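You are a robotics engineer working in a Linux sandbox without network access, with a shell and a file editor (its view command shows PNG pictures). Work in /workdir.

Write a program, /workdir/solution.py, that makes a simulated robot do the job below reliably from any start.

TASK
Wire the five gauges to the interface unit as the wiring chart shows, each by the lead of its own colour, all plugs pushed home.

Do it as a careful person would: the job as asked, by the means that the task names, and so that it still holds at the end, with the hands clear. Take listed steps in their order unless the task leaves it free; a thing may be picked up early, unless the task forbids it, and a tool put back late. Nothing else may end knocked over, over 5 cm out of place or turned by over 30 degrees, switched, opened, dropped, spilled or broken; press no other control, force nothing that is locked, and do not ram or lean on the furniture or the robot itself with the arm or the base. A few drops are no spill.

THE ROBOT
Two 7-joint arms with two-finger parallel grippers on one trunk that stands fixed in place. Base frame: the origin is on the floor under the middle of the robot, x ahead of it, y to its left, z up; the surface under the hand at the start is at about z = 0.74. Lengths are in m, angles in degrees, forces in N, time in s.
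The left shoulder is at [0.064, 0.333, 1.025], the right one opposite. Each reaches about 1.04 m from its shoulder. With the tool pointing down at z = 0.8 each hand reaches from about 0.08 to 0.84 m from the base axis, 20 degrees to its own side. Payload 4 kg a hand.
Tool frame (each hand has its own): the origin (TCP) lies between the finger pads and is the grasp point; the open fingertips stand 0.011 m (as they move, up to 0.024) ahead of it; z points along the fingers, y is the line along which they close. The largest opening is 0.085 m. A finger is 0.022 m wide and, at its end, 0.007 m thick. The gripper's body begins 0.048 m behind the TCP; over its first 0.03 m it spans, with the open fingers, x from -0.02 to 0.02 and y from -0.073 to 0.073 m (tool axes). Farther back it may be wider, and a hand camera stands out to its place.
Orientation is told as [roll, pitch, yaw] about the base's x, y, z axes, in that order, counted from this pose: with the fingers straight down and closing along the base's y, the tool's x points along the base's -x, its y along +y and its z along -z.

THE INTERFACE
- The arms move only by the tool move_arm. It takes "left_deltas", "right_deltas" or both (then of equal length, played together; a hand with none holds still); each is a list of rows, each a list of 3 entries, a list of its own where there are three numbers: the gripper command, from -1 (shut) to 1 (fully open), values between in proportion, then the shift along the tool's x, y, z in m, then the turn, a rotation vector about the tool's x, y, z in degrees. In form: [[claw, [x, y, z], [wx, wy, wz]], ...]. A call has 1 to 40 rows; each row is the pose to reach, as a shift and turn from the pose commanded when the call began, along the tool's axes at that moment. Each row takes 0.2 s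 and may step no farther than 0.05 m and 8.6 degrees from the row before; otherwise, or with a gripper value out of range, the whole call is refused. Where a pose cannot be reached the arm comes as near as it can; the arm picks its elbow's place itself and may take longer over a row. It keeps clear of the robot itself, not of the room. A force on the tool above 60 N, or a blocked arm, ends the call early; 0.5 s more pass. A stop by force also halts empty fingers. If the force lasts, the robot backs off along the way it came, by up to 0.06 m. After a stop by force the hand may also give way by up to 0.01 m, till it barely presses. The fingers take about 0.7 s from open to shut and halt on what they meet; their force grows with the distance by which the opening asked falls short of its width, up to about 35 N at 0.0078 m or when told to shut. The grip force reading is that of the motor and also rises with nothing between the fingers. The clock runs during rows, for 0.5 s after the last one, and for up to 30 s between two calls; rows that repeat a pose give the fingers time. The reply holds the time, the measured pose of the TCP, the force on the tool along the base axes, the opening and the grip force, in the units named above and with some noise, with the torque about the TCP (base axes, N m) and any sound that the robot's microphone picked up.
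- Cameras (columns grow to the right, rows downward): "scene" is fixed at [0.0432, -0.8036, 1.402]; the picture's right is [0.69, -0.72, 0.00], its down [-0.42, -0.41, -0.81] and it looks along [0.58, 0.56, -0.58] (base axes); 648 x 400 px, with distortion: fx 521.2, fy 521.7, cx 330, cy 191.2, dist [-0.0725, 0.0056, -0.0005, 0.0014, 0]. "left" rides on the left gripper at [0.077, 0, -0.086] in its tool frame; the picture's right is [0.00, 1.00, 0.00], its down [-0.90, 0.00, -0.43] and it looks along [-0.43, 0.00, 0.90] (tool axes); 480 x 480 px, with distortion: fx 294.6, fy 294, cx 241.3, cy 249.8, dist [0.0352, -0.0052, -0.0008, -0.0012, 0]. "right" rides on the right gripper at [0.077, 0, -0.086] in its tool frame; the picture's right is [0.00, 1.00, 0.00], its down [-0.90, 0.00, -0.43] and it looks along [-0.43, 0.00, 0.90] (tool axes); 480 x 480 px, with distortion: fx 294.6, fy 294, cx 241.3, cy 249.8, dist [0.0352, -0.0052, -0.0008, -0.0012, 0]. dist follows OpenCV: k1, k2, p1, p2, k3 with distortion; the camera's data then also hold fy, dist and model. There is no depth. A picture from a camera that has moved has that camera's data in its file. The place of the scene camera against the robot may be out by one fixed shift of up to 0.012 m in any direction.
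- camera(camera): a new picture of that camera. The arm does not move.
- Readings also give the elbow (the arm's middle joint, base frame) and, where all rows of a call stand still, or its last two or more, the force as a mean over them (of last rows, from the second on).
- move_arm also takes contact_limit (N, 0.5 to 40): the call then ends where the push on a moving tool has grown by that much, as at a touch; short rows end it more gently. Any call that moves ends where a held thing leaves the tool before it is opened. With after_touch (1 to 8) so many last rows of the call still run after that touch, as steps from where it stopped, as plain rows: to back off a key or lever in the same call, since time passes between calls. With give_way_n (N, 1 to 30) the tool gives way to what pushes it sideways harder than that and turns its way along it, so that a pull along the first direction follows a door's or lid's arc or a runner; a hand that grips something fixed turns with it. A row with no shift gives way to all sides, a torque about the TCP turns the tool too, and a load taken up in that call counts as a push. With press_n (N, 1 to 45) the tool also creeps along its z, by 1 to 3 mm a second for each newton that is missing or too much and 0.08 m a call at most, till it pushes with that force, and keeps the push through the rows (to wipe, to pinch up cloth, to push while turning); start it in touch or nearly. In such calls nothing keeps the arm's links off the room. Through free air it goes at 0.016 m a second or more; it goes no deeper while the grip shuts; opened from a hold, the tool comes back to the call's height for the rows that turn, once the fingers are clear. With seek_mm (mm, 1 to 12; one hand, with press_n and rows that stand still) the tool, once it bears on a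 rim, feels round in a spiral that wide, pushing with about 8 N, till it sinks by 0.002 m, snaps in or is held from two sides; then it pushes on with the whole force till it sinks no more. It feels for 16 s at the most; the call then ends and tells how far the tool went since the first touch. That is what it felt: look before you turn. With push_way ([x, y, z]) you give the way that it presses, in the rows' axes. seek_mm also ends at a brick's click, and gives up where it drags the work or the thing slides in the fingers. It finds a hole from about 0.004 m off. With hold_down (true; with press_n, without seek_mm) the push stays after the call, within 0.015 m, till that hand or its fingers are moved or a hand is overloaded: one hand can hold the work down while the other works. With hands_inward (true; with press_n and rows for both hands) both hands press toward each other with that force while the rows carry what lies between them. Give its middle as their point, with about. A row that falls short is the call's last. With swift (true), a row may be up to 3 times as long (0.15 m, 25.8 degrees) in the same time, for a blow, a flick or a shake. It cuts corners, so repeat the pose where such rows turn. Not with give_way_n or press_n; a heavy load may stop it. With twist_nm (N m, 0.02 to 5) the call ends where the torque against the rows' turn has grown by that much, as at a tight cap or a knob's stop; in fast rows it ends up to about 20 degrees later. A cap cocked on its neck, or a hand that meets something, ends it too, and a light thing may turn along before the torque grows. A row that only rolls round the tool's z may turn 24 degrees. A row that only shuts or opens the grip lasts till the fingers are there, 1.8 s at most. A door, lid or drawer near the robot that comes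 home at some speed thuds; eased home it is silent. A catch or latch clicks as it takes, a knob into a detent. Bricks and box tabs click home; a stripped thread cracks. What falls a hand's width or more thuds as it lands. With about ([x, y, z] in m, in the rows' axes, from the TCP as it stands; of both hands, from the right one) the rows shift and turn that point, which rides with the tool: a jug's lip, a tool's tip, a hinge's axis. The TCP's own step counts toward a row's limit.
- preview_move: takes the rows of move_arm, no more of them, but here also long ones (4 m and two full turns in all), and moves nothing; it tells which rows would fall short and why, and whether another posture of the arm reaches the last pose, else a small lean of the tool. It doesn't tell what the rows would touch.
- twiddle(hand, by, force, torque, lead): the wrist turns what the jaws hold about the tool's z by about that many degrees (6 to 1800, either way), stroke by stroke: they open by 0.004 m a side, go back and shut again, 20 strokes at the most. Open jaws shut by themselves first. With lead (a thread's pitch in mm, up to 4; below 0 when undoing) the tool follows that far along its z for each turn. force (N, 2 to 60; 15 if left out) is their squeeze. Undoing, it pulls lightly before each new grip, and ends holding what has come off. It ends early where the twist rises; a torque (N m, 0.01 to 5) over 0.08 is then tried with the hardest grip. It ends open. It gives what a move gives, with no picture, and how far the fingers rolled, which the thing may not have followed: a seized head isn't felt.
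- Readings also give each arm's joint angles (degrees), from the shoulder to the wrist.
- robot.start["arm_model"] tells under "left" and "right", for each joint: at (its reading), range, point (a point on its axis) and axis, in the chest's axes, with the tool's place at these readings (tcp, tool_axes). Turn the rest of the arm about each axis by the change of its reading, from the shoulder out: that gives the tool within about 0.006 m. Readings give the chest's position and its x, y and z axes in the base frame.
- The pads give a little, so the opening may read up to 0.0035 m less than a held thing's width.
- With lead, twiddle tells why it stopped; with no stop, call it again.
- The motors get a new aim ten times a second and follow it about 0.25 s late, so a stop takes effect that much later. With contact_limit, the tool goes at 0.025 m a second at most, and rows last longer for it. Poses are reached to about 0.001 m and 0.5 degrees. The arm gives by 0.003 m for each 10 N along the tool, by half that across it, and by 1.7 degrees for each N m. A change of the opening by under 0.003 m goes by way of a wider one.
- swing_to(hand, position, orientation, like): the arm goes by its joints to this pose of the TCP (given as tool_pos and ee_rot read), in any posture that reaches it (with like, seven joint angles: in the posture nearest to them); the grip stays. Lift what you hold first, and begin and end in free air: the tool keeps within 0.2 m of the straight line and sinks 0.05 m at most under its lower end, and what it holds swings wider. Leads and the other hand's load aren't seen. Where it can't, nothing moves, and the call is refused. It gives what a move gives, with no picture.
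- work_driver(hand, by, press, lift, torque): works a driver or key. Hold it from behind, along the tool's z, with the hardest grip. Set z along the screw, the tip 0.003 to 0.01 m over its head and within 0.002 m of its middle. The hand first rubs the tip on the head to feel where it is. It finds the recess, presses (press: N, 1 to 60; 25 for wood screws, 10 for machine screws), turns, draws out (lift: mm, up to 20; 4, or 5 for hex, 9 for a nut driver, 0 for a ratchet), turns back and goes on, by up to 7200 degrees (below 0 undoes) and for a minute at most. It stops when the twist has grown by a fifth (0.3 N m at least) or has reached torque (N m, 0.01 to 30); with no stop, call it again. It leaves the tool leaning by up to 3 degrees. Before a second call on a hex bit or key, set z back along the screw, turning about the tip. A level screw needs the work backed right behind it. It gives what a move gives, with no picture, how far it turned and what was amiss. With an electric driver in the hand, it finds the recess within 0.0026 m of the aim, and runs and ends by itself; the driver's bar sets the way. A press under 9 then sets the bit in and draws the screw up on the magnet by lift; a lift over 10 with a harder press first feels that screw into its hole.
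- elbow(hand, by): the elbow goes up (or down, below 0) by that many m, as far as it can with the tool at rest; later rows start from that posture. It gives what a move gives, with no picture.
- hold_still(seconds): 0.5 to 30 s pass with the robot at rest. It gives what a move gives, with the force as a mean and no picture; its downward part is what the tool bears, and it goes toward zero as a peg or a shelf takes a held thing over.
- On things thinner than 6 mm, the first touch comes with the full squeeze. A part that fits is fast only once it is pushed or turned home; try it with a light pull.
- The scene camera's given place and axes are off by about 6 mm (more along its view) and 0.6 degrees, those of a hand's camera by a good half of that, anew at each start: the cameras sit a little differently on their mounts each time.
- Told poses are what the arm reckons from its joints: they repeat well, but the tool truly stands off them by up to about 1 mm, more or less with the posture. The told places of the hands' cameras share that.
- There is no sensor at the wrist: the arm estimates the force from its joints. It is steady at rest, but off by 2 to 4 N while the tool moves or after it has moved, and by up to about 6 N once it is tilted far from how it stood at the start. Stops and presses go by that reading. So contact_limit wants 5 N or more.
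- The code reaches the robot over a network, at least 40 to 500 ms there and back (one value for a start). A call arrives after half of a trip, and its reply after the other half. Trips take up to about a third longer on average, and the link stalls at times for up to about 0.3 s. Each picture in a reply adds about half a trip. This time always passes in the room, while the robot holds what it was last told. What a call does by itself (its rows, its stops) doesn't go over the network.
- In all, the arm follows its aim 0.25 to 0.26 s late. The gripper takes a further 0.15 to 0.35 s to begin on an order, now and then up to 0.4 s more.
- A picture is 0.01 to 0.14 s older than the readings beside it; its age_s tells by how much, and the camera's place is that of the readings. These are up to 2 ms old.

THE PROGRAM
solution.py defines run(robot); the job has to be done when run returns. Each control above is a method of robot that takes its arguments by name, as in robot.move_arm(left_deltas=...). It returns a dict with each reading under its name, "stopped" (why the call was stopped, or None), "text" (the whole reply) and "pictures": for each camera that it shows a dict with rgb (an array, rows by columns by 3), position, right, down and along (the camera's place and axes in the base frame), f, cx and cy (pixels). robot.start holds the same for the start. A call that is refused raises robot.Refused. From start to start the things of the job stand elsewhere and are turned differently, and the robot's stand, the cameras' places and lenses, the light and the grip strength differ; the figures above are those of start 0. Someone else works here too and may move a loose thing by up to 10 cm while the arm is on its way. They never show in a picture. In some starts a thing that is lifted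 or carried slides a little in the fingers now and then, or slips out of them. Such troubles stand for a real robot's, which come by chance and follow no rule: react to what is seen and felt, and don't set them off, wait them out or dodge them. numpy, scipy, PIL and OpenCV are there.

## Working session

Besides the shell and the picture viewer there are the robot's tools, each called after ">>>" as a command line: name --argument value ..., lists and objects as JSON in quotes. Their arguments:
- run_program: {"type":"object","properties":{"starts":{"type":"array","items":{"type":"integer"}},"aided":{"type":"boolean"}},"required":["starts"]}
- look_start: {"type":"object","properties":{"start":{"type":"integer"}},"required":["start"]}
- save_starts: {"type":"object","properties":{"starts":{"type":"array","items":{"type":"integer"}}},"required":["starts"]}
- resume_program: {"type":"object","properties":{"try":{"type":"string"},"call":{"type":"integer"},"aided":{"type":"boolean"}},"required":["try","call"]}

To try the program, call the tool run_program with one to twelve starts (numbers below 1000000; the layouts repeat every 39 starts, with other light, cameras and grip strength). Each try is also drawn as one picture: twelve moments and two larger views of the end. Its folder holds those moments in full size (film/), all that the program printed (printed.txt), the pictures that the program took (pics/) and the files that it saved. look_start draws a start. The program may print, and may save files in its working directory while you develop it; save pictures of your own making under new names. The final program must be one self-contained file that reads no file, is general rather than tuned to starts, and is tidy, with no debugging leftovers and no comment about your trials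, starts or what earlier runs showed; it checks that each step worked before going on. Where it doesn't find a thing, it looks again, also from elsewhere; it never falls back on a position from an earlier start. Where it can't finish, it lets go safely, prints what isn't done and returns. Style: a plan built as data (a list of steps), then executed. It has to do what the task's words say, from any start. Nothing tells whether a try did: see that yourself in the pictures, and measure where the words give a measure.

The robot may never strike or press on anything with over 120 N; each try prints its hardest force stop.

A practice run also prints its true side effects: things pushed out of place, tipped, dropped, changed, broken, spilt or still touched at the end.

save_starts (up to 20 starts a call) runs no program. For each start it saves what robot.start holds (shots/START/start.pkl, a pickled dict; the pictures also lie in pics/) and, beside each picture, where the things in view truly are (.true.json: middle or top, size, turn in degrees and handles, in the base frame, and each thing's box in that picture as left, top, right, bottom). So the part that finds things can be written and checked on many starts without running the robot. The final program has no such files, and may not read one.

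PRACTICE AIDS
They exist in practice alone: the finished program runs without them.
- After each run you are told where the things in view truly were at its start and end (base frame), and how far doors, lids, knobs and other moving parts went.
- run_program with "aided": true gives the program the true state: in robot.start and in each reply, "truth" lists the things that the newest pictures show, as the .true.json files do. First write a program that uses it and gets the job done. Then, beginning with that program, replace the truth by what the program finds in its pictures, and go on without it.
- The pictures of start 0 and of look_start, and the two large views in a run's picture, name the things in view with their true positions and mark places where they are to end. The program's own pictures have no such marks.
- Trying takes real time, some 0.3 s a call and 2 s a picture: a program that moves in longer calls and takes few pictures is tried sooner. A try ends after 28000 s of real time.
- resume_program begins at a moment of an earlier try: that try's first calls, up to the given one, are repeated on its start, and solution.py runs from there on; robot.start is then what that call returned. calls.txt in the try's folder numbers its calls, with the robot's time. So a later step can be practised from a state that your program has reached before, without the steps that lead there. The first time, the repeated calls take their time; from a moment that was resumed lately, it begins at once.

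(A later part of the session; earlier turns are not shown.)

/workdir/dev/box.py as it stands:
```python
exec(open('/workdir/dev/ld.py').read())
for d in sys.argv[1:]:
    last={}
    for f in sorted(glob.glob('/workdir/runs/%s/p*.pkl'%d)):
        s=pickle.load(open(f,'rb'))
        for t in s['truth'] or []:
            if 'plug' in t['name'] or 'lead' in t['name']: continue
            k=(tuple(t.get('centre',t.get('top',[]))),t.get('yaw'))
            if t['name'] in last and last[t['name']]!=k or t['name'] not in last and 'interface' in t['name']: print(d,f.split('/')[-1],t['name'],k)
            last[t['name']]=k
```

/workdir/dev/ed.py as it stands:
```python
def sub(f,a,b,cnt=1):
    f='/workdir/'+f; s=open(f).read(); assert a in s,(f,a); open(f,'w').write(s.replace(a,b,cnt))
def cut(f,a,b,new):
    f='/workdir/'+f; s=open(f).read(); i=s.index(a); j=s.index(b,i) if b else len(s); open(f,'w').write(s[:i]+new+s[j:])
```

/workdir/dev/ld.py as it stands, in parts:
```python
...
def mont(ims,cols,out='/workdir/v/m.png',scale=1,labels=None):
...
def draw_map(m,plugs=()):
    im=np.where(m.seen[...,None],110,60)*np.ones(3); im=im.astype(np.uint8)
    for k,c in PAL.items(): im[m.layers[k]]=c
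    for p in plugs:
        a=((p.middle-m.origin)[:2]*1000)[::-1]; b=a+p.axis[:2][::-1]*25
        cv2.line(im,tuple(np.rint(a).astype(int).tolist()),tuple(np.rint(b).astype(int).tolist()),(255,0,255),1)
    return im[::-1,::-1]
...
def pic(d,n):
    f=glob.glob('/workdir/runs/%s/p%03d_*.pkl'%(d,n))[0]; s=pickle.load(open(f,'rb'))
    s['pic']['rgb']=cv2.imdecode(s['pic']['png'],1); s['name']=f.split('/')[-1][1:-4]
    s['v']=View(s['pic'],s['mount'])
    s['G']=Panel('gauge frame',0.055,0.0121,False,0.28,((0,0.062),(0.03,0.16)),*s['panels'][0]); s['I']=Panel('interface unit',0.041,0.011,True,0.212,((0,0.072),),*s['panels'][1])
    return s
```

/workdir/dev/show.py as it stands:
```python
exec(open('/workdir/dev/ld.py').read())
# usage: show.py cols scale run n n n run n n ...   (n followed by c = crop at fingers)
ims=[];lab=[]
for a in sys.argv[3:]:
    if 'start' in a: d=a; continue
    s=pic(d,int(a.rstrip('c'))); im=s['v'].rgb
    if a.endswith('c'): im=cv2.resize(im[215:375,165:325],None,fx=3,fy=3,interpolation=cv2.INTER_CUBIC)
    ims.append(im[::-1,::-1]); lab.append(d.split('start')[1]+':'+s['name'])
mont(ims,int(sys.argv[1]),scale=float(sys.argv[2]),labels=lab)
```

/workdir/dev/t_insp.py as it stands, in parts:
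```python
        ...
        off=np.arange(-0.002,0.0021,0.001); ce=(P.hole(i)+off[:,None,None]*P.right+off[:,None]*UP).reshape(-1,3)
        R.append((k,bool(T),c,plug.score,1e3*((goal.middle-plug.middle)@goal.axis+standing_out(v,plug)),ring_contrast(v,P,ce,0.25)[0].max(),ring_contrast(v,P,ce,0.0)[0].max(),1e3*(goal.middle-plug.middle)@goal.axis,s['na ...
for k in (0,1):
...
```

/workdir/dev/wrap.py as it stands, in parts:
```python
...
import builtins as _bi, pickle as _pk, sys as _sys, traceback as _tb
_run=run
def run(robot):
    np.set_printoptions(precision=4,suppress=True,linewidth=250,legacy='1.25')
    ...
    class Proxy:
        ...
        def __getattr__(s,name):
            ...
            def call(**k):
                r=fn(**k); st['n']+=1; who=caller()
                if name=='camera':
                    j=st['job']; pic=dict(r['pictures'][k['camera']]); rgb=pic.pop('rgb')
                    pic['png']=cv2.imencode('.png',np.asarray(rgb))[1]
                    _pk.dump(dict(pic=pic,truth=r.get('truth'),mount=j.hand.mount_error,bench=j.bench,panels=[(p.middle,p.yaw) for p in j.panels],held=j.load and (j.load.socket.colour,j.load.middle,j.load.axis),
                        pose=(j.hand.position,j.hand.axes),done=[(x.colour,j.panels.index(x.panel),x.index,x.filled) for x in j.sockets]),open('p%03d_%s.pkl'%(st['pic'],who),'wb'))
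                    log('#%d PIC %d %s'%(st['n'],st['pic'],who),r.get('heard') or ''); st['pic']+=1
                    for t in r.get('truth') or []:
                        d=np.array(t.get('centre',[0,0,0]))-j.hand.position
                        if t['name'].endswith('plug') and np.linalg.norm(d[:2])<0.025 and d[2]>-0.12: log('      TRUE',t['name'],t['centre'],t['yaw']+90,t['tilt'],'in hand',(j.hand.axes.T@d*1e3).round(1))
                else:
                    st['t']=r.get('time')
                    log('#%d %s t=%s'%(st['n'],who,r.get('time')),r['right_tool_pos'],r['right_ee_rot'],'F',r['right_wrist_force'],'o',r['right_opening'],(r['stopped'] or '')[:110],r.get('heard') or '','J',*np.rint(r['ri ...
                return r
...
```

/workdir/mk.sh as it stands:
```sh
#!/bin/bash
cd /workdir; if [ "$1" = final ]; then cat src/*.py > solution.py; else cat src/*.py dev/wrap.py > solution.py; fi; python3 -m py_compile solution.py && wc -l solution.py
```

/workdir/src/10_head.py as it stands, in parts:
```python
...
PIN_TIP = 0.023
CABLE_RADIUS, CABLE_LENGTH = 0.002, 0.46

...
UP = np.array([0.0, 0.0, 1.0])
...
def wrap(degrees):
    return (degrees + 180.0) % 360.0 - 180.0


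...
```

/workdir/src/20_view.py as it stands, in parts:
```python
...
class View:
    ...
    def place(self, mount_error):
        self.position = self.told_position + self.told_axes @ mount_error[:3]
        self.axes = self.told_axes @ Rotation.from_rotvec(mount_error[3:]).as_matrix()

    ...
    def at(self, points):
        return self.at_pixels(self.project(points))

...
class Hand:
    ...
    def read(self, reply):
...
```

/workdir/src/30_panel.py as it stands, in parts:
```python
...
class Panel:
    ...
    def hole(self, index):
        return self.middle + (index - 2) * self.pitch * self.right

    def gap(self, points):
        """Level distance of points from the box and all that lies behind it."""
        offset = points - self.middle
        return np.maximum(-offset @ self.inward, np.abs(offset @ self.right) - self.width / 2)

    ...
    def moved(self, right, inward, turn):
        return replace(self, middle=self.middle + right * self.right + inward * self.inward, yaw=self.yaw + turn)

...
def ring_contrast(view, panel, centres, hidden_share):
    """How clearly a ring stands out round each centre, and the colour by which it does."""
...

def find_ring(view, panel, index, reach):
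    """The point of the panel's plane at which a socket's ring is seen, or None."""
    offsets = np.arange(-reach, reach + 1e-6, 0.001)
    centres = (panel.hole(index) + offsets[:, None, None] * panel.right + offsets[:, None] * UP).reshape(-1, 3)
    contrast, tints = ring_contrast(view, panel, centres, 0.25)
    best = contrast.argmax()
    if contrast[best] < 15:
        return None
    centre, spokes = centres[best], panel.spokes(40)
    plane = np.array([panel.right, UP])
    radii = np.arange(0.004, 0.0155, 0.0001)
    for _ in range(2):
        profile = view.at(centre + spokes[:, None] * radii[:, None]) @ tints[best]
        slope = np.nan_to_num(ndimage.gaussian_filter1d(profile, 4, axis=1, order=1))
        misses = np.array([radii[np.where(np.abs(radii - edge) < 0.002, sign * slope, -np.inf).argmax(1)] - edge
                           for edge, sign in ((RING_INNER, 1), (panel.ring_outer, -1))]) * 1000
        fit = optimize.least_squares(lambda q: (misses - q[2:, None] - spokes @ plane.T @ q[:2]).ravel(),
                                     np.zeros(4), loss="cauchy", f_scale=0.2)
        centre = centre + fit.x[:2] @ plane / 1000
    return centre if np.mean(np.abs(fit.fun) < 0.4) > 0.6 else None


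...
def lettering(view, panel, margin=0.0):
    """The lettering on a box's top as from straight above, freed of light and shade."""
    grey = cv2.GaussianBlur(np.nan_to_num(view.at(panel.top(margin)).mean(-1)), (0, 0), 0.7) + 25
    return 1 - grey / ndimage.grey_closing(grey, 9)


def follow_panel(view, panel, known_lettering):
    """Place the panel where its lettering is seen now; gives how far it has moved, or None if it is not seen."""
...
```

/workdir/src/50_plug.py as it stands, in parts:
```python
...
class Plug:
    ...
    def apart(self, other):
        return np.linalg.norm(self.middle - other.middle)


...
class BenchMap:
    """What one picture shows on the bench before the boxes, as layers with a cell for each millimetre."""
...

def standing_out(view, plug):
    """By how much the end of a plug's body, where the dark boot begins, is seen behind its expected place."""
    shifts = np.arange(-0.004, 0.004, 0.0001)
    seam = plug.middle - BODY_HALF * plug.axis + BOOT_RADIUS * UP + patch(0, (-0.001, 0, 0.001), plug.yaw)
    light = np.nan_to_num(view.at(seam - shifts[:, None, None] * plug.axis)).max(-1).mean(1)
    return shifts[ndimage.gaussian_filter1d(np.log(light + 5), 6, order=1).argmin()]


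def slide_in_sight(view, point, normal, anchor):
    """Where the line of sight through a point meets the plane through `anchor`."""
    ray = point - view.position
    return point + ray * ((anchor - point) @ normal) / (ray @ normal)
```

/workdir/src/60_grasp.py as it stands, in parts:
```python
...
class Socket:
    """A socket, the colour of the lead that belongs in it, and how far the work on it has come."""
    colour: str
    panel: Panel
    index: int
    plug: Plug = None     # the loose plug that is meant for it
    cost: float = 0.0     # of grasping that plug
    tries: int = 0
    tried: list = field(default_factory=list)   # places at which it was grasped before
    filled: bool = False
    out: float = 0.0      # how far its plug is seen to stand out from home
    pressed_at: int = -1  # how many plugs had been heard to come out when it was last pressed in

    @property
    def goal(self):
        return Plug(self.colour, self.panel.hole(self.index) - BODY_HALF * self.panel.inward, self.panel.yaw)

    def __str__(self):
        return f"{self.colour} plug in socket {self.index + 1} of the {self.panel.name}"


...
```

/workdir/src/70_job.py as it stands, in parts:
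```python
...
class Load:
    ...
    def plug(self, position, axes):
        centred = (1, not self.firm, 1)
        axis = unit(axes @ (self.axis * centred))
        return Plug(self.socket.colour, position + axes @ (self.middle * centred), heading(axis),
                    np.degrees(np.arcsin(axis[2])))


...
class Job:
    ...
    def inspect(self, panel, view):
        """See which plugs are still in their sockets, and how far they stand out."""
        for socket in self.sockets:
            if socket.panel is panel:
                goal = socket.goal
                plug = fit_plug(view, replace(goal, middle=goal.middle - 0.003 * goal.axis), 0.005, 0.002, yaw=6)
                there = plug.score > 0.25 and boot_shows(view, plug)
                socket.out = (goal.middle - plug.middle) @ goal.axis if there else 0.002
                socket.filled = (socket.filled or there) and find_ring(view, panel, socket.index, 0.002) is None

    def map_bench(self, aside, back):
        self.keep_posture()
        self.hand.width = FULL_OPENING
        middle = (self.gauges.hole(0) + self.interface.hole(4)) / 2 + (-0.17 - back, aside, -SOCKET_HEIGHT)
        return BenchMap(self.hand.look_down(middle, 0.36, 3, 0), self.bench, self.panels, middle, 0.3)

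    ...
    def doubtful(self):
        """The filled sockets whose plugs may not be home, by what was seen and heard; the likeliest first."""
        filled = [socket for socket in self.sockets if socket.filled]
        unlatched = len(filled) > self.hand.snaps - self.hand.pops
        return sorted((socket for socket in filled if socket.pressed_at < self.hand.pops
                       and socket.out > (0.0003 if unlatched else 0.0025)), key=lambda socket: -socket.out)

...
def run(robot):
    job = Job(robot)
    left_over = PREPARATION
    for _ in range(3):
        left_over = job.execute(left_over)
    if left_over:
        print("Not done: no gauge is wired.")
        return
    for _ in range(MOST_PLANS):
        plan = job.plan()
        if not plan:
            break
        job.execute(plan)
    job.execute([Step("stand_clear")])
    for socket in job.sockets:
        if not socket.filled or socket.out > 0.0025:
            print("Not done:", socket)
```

View /workdir/v/m.png

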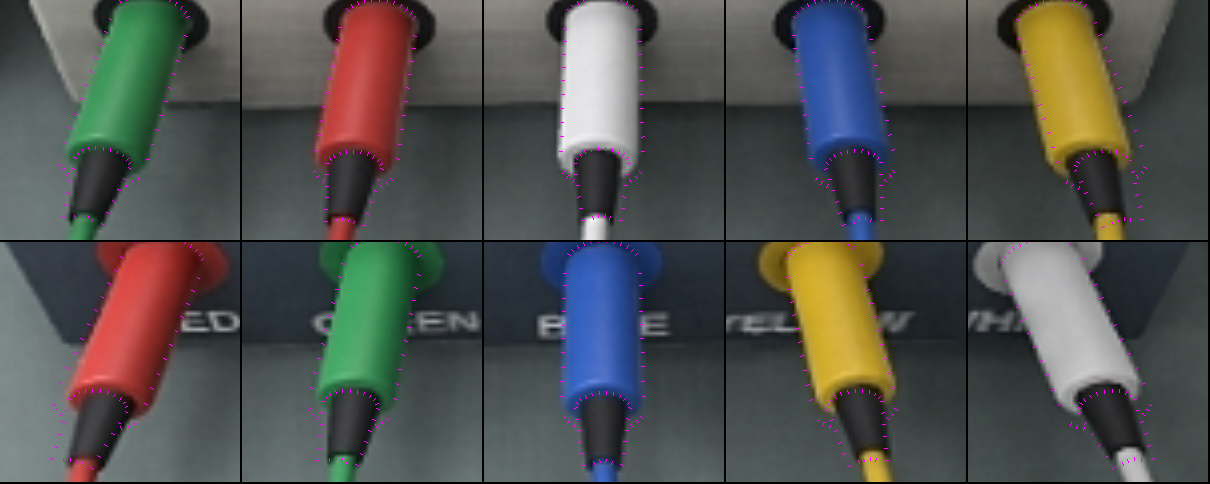

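```bash
cd /workdir && python3 - <<'E'
exec(open('/workdir/dev/ed.py').read())
cut('src/50_plug.py','def standing_out','def slide_in_sight','')
cut('src/70_job.py','''                there = plug.score''','''    def map_bench''','''                there, ring = plug.score > 0.3, bare_ring(view, panel, socket.index)
                socket.ring = max(socket.ring, ring)
                socket.filled = (socket.filled or there) and ring < 0.45 * socket.ring
                socket.out = (goal.middle - plug.middle) @ goal.axis if there else 2 * HOME_WITHIN

''')
sub('src/70_job.py','(0.0003 if unlatched else 0.0025)','(-HOME_WITHIN if unlatched else HOME_WITHIN)')
sub('src/70_job.py','socket.out > 0.0025','socket.out > HOME_WITHIN')
sub('src/10_head.py','CABLE_RADIUS, CABLE','HOME_WITHIN = 0.002\nCABLE_RADIUS, CABLE')
sub('src/60_grasp.py','''    filled: bool = False
''','''    ring: float = 0.0     # how clearly its ring shows when bare
    filled: bool = False
''')
sub('src/30_panel.py','''def find_ring(view, panel, index, reach):
    """The point of the panel's plane at which a socket's ring is seen, or None."""
    offsets = np.arange(-reach, reach + 1e-6, 0.001)
    centres = (panel.hole(index) + offsets[:, None, None] * panel.right + offsets[:, None] * UP).reshape(-1, 3)
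''','''def bare_ring(view, panel, index):
    """How clearly a socket's ring shows all the way round, which it does not behind a plug."""
    return ring_contrast(view, panel, panel.around(index, 0.002), 0.0)[0].max()


def find_ring(view, panel, index, reach):
    """The point of the panel's plane at which a socket's ring is seen, or None."""
    centres = panel.around(index, reach)
''')
sub('src/30_panel.py','''    def gap(self''','''    def around(self, index, reach):
        """Points of the front round a socket, a millimetre apart."""
        offsets = np.arange(-reach, reach + 1e-6, 0.001)
        return (self.hole(index) + offsets[:, None, None] * self.right + offsets[:, None] * UP).reshape(-1, 3)

    def gap(self''')
sub('dev/wrap.py',"r=fn(**k); st['n']+=1;","assert st['t']<LIMIT,'DEV TIME LIMIT'\n                r=fn(**k); st['n']+=1;")
sub('dev/wrap.py',"_run=run\n","_run=run; LIMIT=950\n")
s=open('dev/t_insp.py').read().replace("1e3*((goal.middle-plug.middle)@goal.axis+standing_out(v,plug))","0"); open('dev/t_insp.py','w').write(s)
E
./mk.sh; sed -n '/^#445/,/^#457/p' runs/014_start0/log.txt | sed 's/ J .*//' | cut -c1-175
```

```text
1404 solution.py
#445 PIC 148 map_closely 
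  > fit_plug yellow[ 0.6545 -0.3994  0.7464] y-12.3 p0.0 s0.61
  > size_up (yellow[ 0.6545 -0.3994  0.7464] y-12.3 p0.0 s0.61, GRASP[ 0.6467 -0.3977  0.7671] y-12 w0.024 e[-50. -10.] body1 rev0 c3.60)
#446 approach t=787.4 [0.6315, -0.3978, 0.9279] [-0.1, -14.9, -12.2] F [-0.3, -0.1, 1.3] o 0.0244  
#447 approach t=789.0 [0.6469, -0.3971, 0.8271] [-0.1, -15.0, -12.2] F [-1.0, 0.6, 0.8] o 0.0244  
#448 PIC 149 approach 
      TRUE yellow plug [0.656, -0.399, 0.747] 168.0 90 in hand [11.8  0.2 79.8]
  > fit_plug yellow[ 0.6547 -0.3999  0.7464] y-12.0 p0.0 s0.48
#449 close_on t=790.5 [0.5958, -0.3967, 0.8176] [-0.1, -15.1, -12.2] F [0.3, 1.2, 0.5] o 0.0244  
#450 close_on t=793.8 [0.5965, -0.3969, 0.782] [-0.1, -15.0, -12.2] F [0.2, 0.4, 1.6] o 0.0244  
#451 close_on t=797.9 [0.639, -0.3971, 0.7799] [0.0, -14.3, -12.3] F [-2.1, 1.1, -0.7] o 0.0244 stopped in row 17 (right hand): the force on the tool changed by as much as was
#452 close_on t=799.9 [0.644, -0.3984, 0.7745] [-0.1, -14.9, -12.0] F [-2.7, 0.6, 1.8] o 0.024 stopped in row 7 (right hand): the force on the tool changed by as much as was a
#453 close_on t=805.6 [0.6449, -0.399, 0.7749] [0.0, -14.9, -12.0] F [-0.9, 2.1, 3.4] o 0.0072  
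#454 close_on t=806.4 [0.6441, -0.3988, 0.7775] [0.0, -14.7, -12.1] F [-0.8, 1.3, 0.8] o 0.0072  
#455 close_on t=808.4 [0.596, -0.3975, 0.7776] [-0.2, -14.9, -12.1] F [-0.4, 1.0, 1.4] o 0.0 stopped in row 6 (right hand): the held thing left the tool; the commanded pose is
  !! take stopped in row 6 (right hand): the held thing left the tool; the commanded pose is now the measured one
PRINT take yellow plug in socket 5 of the interface unit - stopped in row 6 (right hand): the held thing left the tool; the commanded pose is now the measured one
#456 let_go t=809.7 [0.5961, -0.3974, 0.7776] [-0.2, -14.9, -12.1] F [-0.2, 1.0, 1.3] o 0.01  
#457 rise t=812.1 [0.5864, -0.3987, 0.9382] [-0.2, -14.9, -12.1] F [-0.2, 1.6, 0.4] o 0.01  
```

>>> run_program --starts '[3,25,32,5,9,14]' --aided true

```text
start 3: the program ran to its end; ended at 887 s after 444 calls; force stops 0; side effects: none; picture: runs/015_start3/film.png
truly, at the start (base frame, m): yellow lead middle [0.365, -0.122, 0.742]; yellow plug middle [0.505, -0.139, 0.747], turned -107.0 degrees; yellow plug middle [0.491, -0.176, 0.747], turned -97.0 degrees; red lead middle [0.436, -0.176, 0.746]; red plug middle [0.578, -0.166, 0.747], turned -96.0 degrees; red plug middle [0.569, -0.219, 0.747], turned -98.0 degrees; white lead middle [0.456, -0.212, 0.743]; white plug middle [0.586, -0.267, 0.747], turned -123.0 degrees; white plug middle [0.557, -0.311, 0.747], turned -124.0 degrees; green lead middle [0.447, -0.416, 0.743]; green plug middle [0.587, -0.398, 0.747], turned -93.0 degrees; green plug middle [0.584, -0.45, 0.747], turned -93.0 degrees; blue lead middle [0.51, -0.649, 0.743]; blue plug middle [0.624, -0.566, 0.747], turned -65.0 degrees; blue plug middle [0.646, -0.613, 0.747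], turned -65.0 degrees; white lamp module middle [0.629, 0.085, 0.75], turned 90.0 degrees
truly, at the end (base frame, m): yellow lead middle [0.522, -0.359, 0.757]; yellow plug middle [0.641, -0.221, 0.774], turned -89.0 degrees; yellow plug middle [0.64, -0.511, 0.774], turned -91.0 degrees; red lead middle [0.533, -0.221, 0.758]; red plug middle [0.639, -0.056, 0.774], turned -89.0 degrees; red plug middle [0.64, -0.388, 0.774], turned -91.0 degrees; white lead middle [0.507, -0.35, 0.752]; white plug middle [0.642, -0.276, 0.774], turned -89.0 degrees; white plug middle [0.64, -0.429, 0.774], turned -90.0 degrees; green lead middle [0.555, -0.26, 0.766]; green plug middle [0.64, -0.111, 0.774], turned -89.0 degrees; green plug middle [0.64, -0.347, 0.774], turned -89.0 degrees; blue lead middle [0.54, -0.32, 0.766]; blue plug middle [0.639, -0.47, 0.774], turned -90.0 degrees; blue plug middle [0.64, -0.166, 0.774], turned -89.0 degrees; gauge frame middle [0.697, -0.165, 0.819], turned -89.0 degrees
t 886.9 pics 143 filled 10 snaps 10 pops 0 setbacks 2

start 25: the program ran to its end; ended at 621 s after 369 calls; force stops 0; side effects: none; picture: runs/015_start25/film.png
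truly, at the start (base frame, m): yellow lead middle [0.491, -0.259, 0.744]; yellow plug middle [0.61, -0.182, 0.747], turned -65.0 degrees; yellow plug middle [0.628, -0.229, 0.747], turned -63.0 degrees; red lead middle [0.482, -0.301, 0.743]; red plug middle [0.626, -0.28, 0.747], turned -85.0 degrees; red plug middle [0.616, -0.327, 0.747], turned -92.0 degrees; white lead middle [0.479, -0.347, 0.744]; white plug middle [0.611, -0.394, 0.747], turned -117.0 degrees; white plug middle [0.586, -0.44, 0.747], turned -120.0 degrees; green lead middle [0.528, -0.49, 0.743]; green plug middle [0.667, -0.45, 0.747], turned -95.0 degrees; green plug middle [0.662, -0.502, 0.747], turned -95.0 degrees; blue lead middle [0.519, -0.631, 0.743]; blue plug middle [0.639, -0.558, 0.747], turned -70.0 degrees; blue plug middle [0.657, -0.607, 0.747], turned -70.0 degrees; white lamp module middle [0.679, -0.015, 0.75], turned 90.0 degrees
truly, at the end (base frame, m): yellow lead middle [0.604, -0.467, 0.764]; yellow plug middle [0.696, -0.329, 0.774], turned -88.0 degrees; yellow plug middle [0.7, -0.629, 0.774], turned -91.0 degrees; red lead middle [0.592, -0.35, 0.758]; red plug middle [0.694, -0.165, 0.774], turned -86.0 degrees; red plug middle [0.7, -0.507, 0.774], turned -88.0 degrees; white lead middle [0.574, -0.47, 0.753]; white plug middle [0.698, -0.384, 0.774], turned -88.0 degrees; white plug middle [0.7, -0.548, 0.774], turned -91.0 degrees; green lead middle [0.612, -0.402, 0.757]; green plug middle [0.694, -0.22, 0.774], turned -86.0 degrees; green plug middle [0.699, -0.466, 0.774], turned -89.0 degrees; blue lead middle [0.6, -0.455, 0.759]; blue plug middle [0.696, -0.274, 0.774], turned -88.0 degrees; blue plug middle [0.7, -0.589, 0.774], turned -90.0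 degrees; gauge frame middle [0.752, -0.273, 0.819], turned -89.0 degrees
t 621.1 pics 114 filled 10 snaps 10 pops 0 setbacks 2

start 32: the program ran to its end; ended at 951 s after 575 calls; force stops 0; side effects: wg green lead b is still touched; wg yellow lead is still touched; wg white lead is still touched; picture: runs/015_start32/film.png
truly, at the start (base frame, m): yellow lead middle [0.404, -0.189, 0.743]; yellow plug middle [0.507, -0.093, 0.747], turned -58.0 degrees; yellow plug middle [0.535, -0.137, 0.747], turned -58.0 degrees; red lead middle [0.327, -0.306, 0.742]; red plug middle [0.467, -0.293, 0.747], turned -95.0 degrees; red plug middle [0.463, -0.344, 0.747], turned -95.0 degrees; white lead middle [0.4, -0.36, 0.743]; white plug middle [0.532, -0.343, 0.747], turned -82.0 degrees; white plug middle [0.54, -0.394, 0.747], turned -82.0 degrees; green lead middle [0.391, -0.442, 0.743]; green plug middle [0.531, -0.431, 0.747], turned -96.0 degrees; green plug middle [0.526, -0.482, 0.747], turned -96.0 degrees; blue lead middle [0.424, -0.532, 0.743]; blue plug middle [0.564, -0.517, 0.747], turned -94.0 degrees; blue plug middle [0.56, -0.569, 0.747], turned -94.0 degrees; white lamp module middle [0.579, 0.035, 0.75], turned 90.0 degrees
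truly, at the end (base frame, m): yellow lead middle [0.503, -0.431, 0.77]; yellow plug middle [0.589, -0.277, 0.774], turned 93.0 degrees; yellow plug middle [0.6, -0.58, 0.774], turned 89.0 degrees; red lead middle [0.501, -0.316, 0.756]; red plug middle [0.582, -0.113, 0.774], turned -85.0 degrees; red plug middle [0.599, -0.458, 0.774], turned -90.0 degrees; white lead middle [0.471, -0.388, 0.754]; white plug middle [0.59, -0.332, 0.774], turned -88.0 degrees; white plug middle [0.599, -0.499, 0.774], turned -89.0 degrees; green lead middle [0.409, -0.268, 0.755]; green plug middle [0.462, -0.435, 0.756], turned -124.0 degrees; blue lead middle [0.564, -0.438, 0.777]; blue plug middle [0.587, -0.223, 0.774], turned -85.0 degrees; blue plug middle [0.6, -0.54, 0.773], turned -90.0 degrees; interface unit middle [0.655, -0.498, 0.776], turned -89.0 degrees; gauge frame middle [0.643, -0.22, 0.819], turned -88.0 degrees
~~~~~~~~~~~~~~~~^^^^^^^^^^^^^^^^^^^^^^^^^^^^^^^^^^^^^^^^^^^^
  File "solution.py", line 1359, in call
    assert st['t']<LIMIT,'DEV TIME LIMIT'
           ^^^^^^^^^^^^^
AssertionError: DEV TIME LIMIT

t 950.5 pics 170 filled 9 snaps 10 pops 1 setbacks 7

start 5: the program ran to its end; ended at 549 s after 312 calls; force stops 0; side effects: none; picture: runs/015_start5/film.png
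truly, at the start (base frame, m): yellow lead middle [0.402, -0.091, 0.743]; yellow plug middle [0.543, -0.102, 0.747], turned -105.0 degrees; yellow plug middle [0.53, -0.152, 0.747], turned -105.0 degrees; red lead middle [0.394, -0.216, 0.743]; red plug middle [0.534, -0.228, 0.747], turned -106.0 degrees; red plug middle [0.521, -0.278, 0.747], turned -106.0 degrees; white lead middle [0.455, -0.328, 0.743]; white plug middle [0.592, -0.298, 0.747], turned -88.0 degrees; white plug middle [0.594, -0.35, 0.747], turned -88.0 degrees; green lead middle [0.443, -0.465, 0.743]; green plug middle [0.574, -0.414, 0.747], turned -79.0 degrees; green plug middle [0.584, -0.465, 0.747], turned -79.0 degrees; blue lead middle [0.47, -0.565, 0.743]; blue plug middle [0.599, -0.508, 0.747], turned -77.0 degrees; blue plug middle [0.61, -0.559, 0.747], turned -77.0 degrees; white lamp module middle [0.629, 0.035, 0.75], turned 90.0 degrees
truly, at the end (base frame, m): yellow lead middle [0.566, -0.428, 0.766]; yellow plug middle [0.65, -0.277, 0.775], turned -89.0 degrees; yellow plug middle [0.643, -0.577, 0.774], turned -91.0 degrees; red lead middle [0.542, -0.295, 0.759]; red plug middle [0.65, -0.112, 0.774], turned -89.0 degrees; red plug middle [0.645, -0.454, 0.774], turned -92.0 degrees; white lead middle [0.527, -0.372, 0.753]; white plug middle [0.65, -0.332, 0.774], turned -90.0 degrees; white plug middle [0.644, -0.495, 0.774], turned -92.0 degrees; green lead middle [0.528, -0.3, 0.753]; green plug middle [0.65, -0.167, 0.774], turned -90.0 degrees; green plug middle [0.646, -0.413, 0.774], turned -91.0 degrees; blue lead middle [0.534, -0.377, 0.757]; blue plug middle [0.65, -0.222, 0.774], turned -89.0 degrees; blue plug middle [0.643, -0.536, 0.774], turned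 -92.0 degrees; gauge frame middle [0.706, -0.222, 0.819], turned -90.0 degrees
t 548.9 pics 93 filled 10 snaps 10 pops 0 setbacks 0

start 9: the program ran to its end; ended at 652 s after 373 calls; force stops 0; side effects: none; picture: runs/015_start9/film.png
truly, at the start (base frame, m): yellow lead middle [0.42, -0.04, 0.743]; yellow plug middle [0.561, -0.036, 0.747], turned -99.0 degrees; yellow plug middle [0.552, -0.087, 0.747], turned -99.0 degrees; red lead middle [0.473, -0.276, 0.743]; red plug middle [0.568, -0.172, 0.747], turned -53.0 degrees; red plug middle [0.599, -0.213, 0.747], turned -53.0 degrees; white lead middle [0.396, -0.334, 0.743]; white plug middle [0.531, -0.299, 0.747], turned -85.0 degrees; white plug middle [0.537, -0.351, 0.747], turned -86.0 degrees; green lead middle [0.465, -0.417, 0.743]; green plug middle [0.604, -0.396, 0.747], turned -92.0 degrees; green plug middle [0.602, -0.448, 0.747], turned -92.0 degrees; blue lead middle [0.493, -0.609, 0.743]; blue plug middle [0.621, -0.552, 0.747], turned -77.0 degrees; blue plug middle [0.633, -0.603, 0.747], turned -77.0 degrees; white lamp module middle [0.629, 0.085, 0.75], turned 90.0 degrees
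truly, at the end (base frame, m): yellow lead middle [0.56, -0.378, 0.762]; yellow plug middle [0.649, -0.228, 0.774], turned -87.0 degrees; yellow plug middle [0.65, -0.53, 0.774], turned -90.0 degrees; red lead middle [0.545, -0.244, 0.756]; red plug middle [0.65, -0.062, 0.774], turned -89.0 degrees; red plug middle [0.649, -0.407, 0.773], turned -91.0 degrees; white lead middle [0.532, -0.321, 0.753]; white plug middle [0.65, -0.282, 0.774], turned -90.0 degrees; white plug middle [0.65, -0.448, 0.774], turned -90.0 degrees; green lead middle [0.527, -0.256, 0.753]; green plug middle [0.649, -0.117, 0.773], turned -89.0 degrees; green plug middle [0.65, -0.366, 0.773], turned -89.0 degrees; blue lead middle [0.566, -0.333, 0.761]; blue plug middle [0.65, -0.173, 0.774], turned -87.0 degrees; blue plug middle [0.65, -0.488, 0.774], turned -92.0 degrees; gauge frame middle [0.706, -0.172, 0.819], turned -90.0 degrees
t 652.1 pics 123 filled 10 snaps 10 pops 0 setbacks 0

start 14: the program ran to its end; ended at 507 s after 308 calls; force stops 0; side effects: none; picture: runs/015_start14/film.png
truly, at the start (base frame, m): yellow lead middle [0.486, -0.033, 0.743]; yellow plug middle [0.623, -0.062, 0.747], turned -112.0 degrees; yellow plug middle [0.604, -0.11, 0.747], turned -112.0 degrees; red lead middle [0.487, -0.198, 0.743]; red plug middle [0.627, -0.181, 0.747], turned -94.0 degrees; red plug middle [0.624, -0.233, 0.747], turned -94.0 degrees; white lead middle [0.449, -0.336, 0.743]; white plug middle [0.584, -0.298, 0.747], turned -86.0 degrees; white plug middle [0.59, -0.349, 0.747], turned -85.0 degrees; green lead middle [0.525, -0.371, 0.743]; green plug middle [0.666, -0.389, 0.747], turned -107.0 degrees; green plug middle [0.647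, -0.437, 0.747], turned -104.0 degrees; blue lead middle [0.492, -0.557, 0.743]; blue plug middle [0.619, -0.496, 0.747], turned -75.0 degrees; blue plug middle [0.632, -0.547, 0.747], turned -75.0 degrees; white lamp module middle [0.679, 0.085, 0.75], turned 90.0 degrees
truly, at the end (base frame, m): yellow lead middle [0.606, -0.381, 0.763]; yellow plug middle [0.687, -0.24, 0.774], turned -89.0 degrees; yellow plug middle [0.7, -0.53, 0.774], turned -90.0 degrees; red lead middle [0.584, -0.255, 0.756]; red plug middle [0.683, -0.076, 0.773], turned -86.0 degrees; red plug middle [0.7, -0.407, 0.774], turned -90.0 degrees; white lead middle [0.585, -0.316, 0.755]; white plug middle [0.689, -0.295, 0.774], turned -89.0 degrees; white plug middle [0.7, -0.448, 0.774], turned -90.0 degrees; green lead middle [0.568, -0.264, 0.752]; green plug middle [0.685, -0.13, 0.774], turned -88.0 degrees; green plug middle [0.7, -0.366, 0.774], turned -90.0 degrees; blue lead middle [0.589, -0.355, 0.758]; blue plug middle [0.686, -0.185, 0.774], turned -88.0 degrees; blue plug middle [0.7, -0.489, 0.774], turned -90.0 degrees; gauge frame middle [0.742, -0.184, 0.819], turned -89.0 degrees
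t 507.1 pics 93 filled 10 snaps 10 pops 0 setbacks 0
```

```bash
cd /workdir && python3 dev/story.py '015*'; python3 dev/box.py 015_start{3,5,9,14,25,32} | grep -v "find_boxes\|sight_fing" | head -20
```

```text
015_start14 | gG gI rI yG wI wG rG bG bI yI(1.4)
015_start25 | wG bI yG yI rG gG gI(1.5) bG wI
  rI #299 p93 y18 c3.2 e[35, -40] !plug has to be laid down and taken aside |
  rI #326 p101 y-48 c0.4 !plug has to be laid down and taken aside | rI
015_start3 | gI gG wI(0.8) wG rI yG yI(1.9) bI
  rG #327 p106 y11 c3.2 CABLE !plug has to be laid down and taken aside |
  rG #352 p114 y-40 c2.0 REV !plug has to be laid down and taken aside | rG(0.8)
  search bG #410 p133 #413 p134 #416 p135 #419 p136 | bG
015_start32 |
  yI #39 p15 y33 c0.0 aside | rG(0.9) gG
  yG #122 p38 y76 c0.0 !plug has to be laid down and taken aside | yG rI(1.6) wG
  bG #228 p69 y-16 c2.0 e[0, 10] stop(#235 close_on) ok | bI wI yI(1.8)
  press bG ok |
  gI #370 p108 y-41 c2.2 e[-30, 35] stop(#377 close_on) !fingers closed on something else |
  gI #394 p116 y-37 c1.7 e[-30, 35] stop(#401 close_on) !fingers closed on nothing BOX5 |
  gI #420 p125 y-39 c3.3 e[-30, 30] stop(#427 close_on) !fingers closed on nothing |
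  gI #444 p133 y-43 c6.3 e[-30, 25] stop(#451 close_on) !fingers closed on nothing |
  press rI ok BOX2 |
  gI #489 p145 y-47 c5.6 e[-30, -40] stop(#496 close_on) !fingers closed on nothing |
  gI #515 p154 y-47 c3.8 CABLE !plug has to be laid down and taken aside POP1(#521 set_aside) | gG(1.1)
  gI #565 p167 y-34 c3.0 e[-35, -30] CRASH |
015_start5 | gG gI rI(0.7) bG bI wI wG yG yI rG(1.1)
015_start9 | gG gI bI rI wG yG bG yI rG wI(3.4)
015_start32 p118_face.pkl interface unit ((0.654, -0.498, 0.776), -89.0)
015_start32 p141_face.pkl interface unit ((0.655, -0.498, 0.776), -89.0)
015_start32 p147_face.pkl interface unit ((0.656, -0.498, 0.776), -89.0)
015_start32 p169_sight_load.pkl interface unit ((0.655, -0.498, 0.776), -89.0)
```

```bash
cd /workdir && python3 dev/show.py 4 0.72 015_start32 14 97 108 109 015_start25 93 101 015_start3 129 136; sed -n '/^#370/,/^#379/p' runs/015_start32/log.txt | grep -v "^#37[1-5]" | sed 's/ J .*//' | cut -c1-140; for r in "015_start32 122 134" "015_start25 299 311" "015_start25 326 336"; do set -- $r; sed -n "/^#$2/,/^#$3/p" runs/$1/log.txt | grep "TRUE\|> sight\|o 0.01" | sed 's/ J .*//' | cut -c1-120; done
```

```text
#370 PIC 108 map_closely 
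  > fit_plug green[ 0.5204 -0.4819  0.7451] y-40.6 p0.0 s0.46
  > size_up (green[ 0.5204 -0.4819  0.7451] y-40.6 p0.0 s0.46, GRASP[ 0.5143 -0.4767  0.7658] y-41 w0.024 e[-30.  35.] body1 rev0 c2.16)
      TRUE green plug [0.522, -0.482, 0.747] -41.0 90 in hand [10.7  0.9 78.1]
  > fit_plug green[ 0.5211 -0.4821  0.7451] y-41.2 p0.0 s0.41
#376 close_on t=616.7 [0.5156, -0.4767, 0.7811] [0.1, -15.0, -41.4] F [1.1, 5.1, -0.3] o 0.0245  
#377 close_on t=618.9 [0.5162, -0.4756, 0.7696] [0.1, -15.2, -41.3] F [1.4, 2.1, 2.9] o 0.0245 stopped in row 7 (right hand): the force on t
#378 close_on t=622.3 [0.5151, -0.475, 0.775] [-0.4, -15.3, -41.0] F [-4.2, 3.8, 13.6] o 0.0028  
  !! take the fingers closed on something else
PRINT take green plug in socket 1 of the interface unit - the fingers closed on something else
#379 let_go t=628.7 [0.5154, -0.4747, 0.7757] [-0.3, -15.3, -41.0] F [1.6, 1.4, 0.0] o 0.0127  
      TRUE yellow plug [0.549, -0.056, 0.752] 74.0 66 in hand [10.8 -1.6 73.1]
#128 close_on t=222.7 [0.5474, -0.0564, 0.7655] [0.0, -15.1, 72.0] F [1.0, 1.4, 1.0] o 0.0139  
      TRUE yellow plug [0.548, -0.056, 0.752] 74.0 66 in hand [ 3.  -0.4 13.2]
  > sight_load (array([ 0.9,  0.3, 21.5]), 38.1)
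#130 set_aside t=229.4 [0.5055, -0.263, 0.8337] [0.2, -14.9, -0.2] F [1.0, 1.8, 1.0] o 0.0139  
#131 set_aside t=234.8 [0.5053, -0.2632, 0.7673] [0.2, -14.9, -0.2] F [0.2, 1.7, 0.9] o 0.0139  
      TRUE red plug [0.62, -0.39, 0.747] 17.0 90 in hand [13.8  0.3 79.2]
#307 close_on t=511.5 [0.6158, -0.3933, 0.7692] [0.2, -15.2, 17.6] F [3.3, -0.7, 3.5] o 0.0139  
      TRUE red plug [0.611, -0.395, 0.747] 17.0 90 in hand [10.7 -0.2 20.1]
  > sight_load (array([-1.5,  1.8, 24.4]), 15.2)
#309 close_on t=512.8 [0.615, -0.3929, 0.7715] [0.3, -15.1, 17.6] F [3.0, -0.5, 1.0] o 0.0139  
#310 close_on t=514.7 [0.6602, -0.4197, 0.7713] [0.1, -15.3, 17.7] F [1.2, 0.1, 1.0] o 0.0139  
#311 carry t=518.8 [0.6716, -0.5069, 0.8353] [0.1, -15.2, 0.1] F [0.8, -0.7, 0.4] o 0.0139  
      TRUE red plug [0.609, -0.612, 0.753] -47.0 60 in hand [15.5 -2.9 72.4]
#332 close_on t=557.4 [0.6157, -0.614, 0.7671] [0.0, -14.9, -40.7] F [1.0, 1.0, 1.3] o 0.0139  
      TRUE red plug [0.61, -0.611, 0.752] -47.0 64 in hand [ 9.9 -1.4 13. ]
  > sight_load (array([ 2.7,  0.5, 21.2]), 38.3)
#334 set_aside t=561.9 [0.5605, -0.5998, 0.8354] [-0.1, -15.2, -0.1] F [1.6, 1.5, -0.5] o 0.0139  
#335 set_aside t=567.3 [0.5602, -0.6001, 0.7689] [-0.1, -15.1, -0.1] F [-1.2, 0.2, 0.3] o 0.0139  
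```

View /workdir/v/m.png

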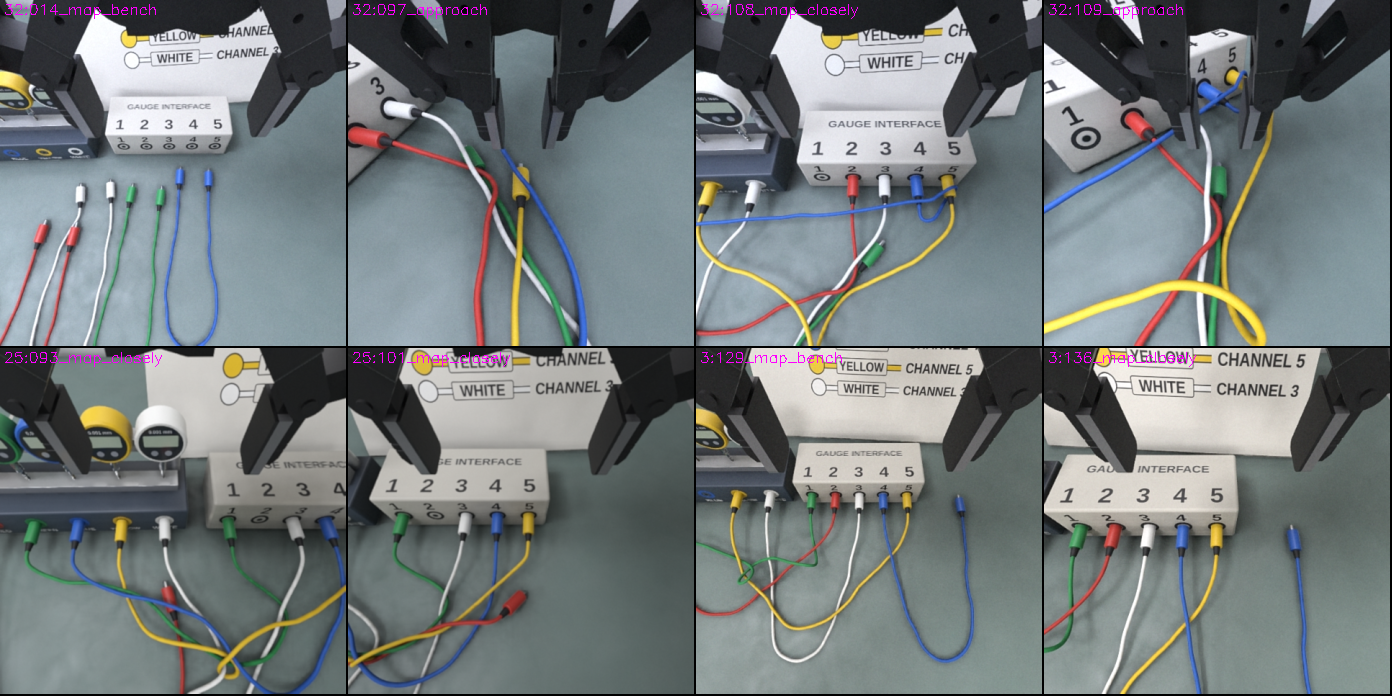

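```bash
cd /workdir && python3 - <<'E'
exec(open('/workdir/dev/ld.py').read())
s=pic('015_start3',129); v=s['v']; m=BenchMap(v,s['bench'],(s['G'],s['I']),v.position+(0.02,0,0),0.3)
t=[t for t in s['truth'] if t['name']=='blue plug' and t['centre'][2]<0.76][0]; print(t['centre'],m.plugs['blue'])
c=np.rint((np.array(t['centre'])-m.origin)[:2]*1000).astype(int); im=draw_map(m)[::-1,::-1][c[0]-60:c[0]+40,c[1]-50:c[1]+50][::-1,::-1]
raw=v.at(m.points[c[0]-60:c[0]+40,c[1]-50:c[1]+50])[::-1,::-1]
ims=[im,raw*2]
s=pic('015_start3',int(sorted(glob.glob('runs/015_start3/*face*'))[2].split('/')[-1][1:4])); G=s['G']; L=lettering(s['v'],G); ims.append(255-L*300)
for f in sorted(glob.glob('runs/015_start3/*face*'))[4:24:6]+sorted(glob.glob('runs/015_start3/*map_bench*'))[1:8:6]+sorted(glob.glob('runs/015_start3/*find_box*'))[:2]:
    w=pic('015_start3',int(f.split('/')[-1][1:4]))['v']; w.place(s['mount']); J=G.moved(0.04,-0.03,7); r=follow_panel(w,J,L); print(f[-18:],r,(J.middle-G.middle)*1e3,round(J.yaw-G.yaw,2),cv2.matchTemplate(lettering(w,J),L,cv2.TM_CCOEFF_NORMED))
mont(ims,3,scale=1.5)
E
```

```text
[0.646, -0.612, 0.747] []
art3/p023_face.pkl 0.04685590404420259 [0.2052 0.3546 0.    ] -0.02 [[0.8306]]
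art3/p056_face.pkl 0.04623621792659394 [-0.3164 -0.048   0.    ] 0.02 [[0.8975]]
art3/p089_face.pkl 0.046493258374138646 [-0.0397  0.1529  0.    ] 0.03 [[0.872]]
art3/p116_face.pkl 0.04653625524690119 [0.0269 0.06   0.    ] 0.04 [[0.8245]]
p013_map_bench.pkl 0.04708245926697496 [ 0.063  -2.9072  0.    ] -0.18 [[0.5382]]
p025_map_bench.pkl None [-29.4828 -40.3827   0.    ] 7.0 [[-0.0087]]
001_find_boxes.pkl None [-29.4828 -40.3827   0.    ] 7.0 [[-0.0455]]
002_find_boxes.pkl 0.046739404175364596 [-0.1438  0.3257  0.    ] -0.12 [[0.7822]]
```

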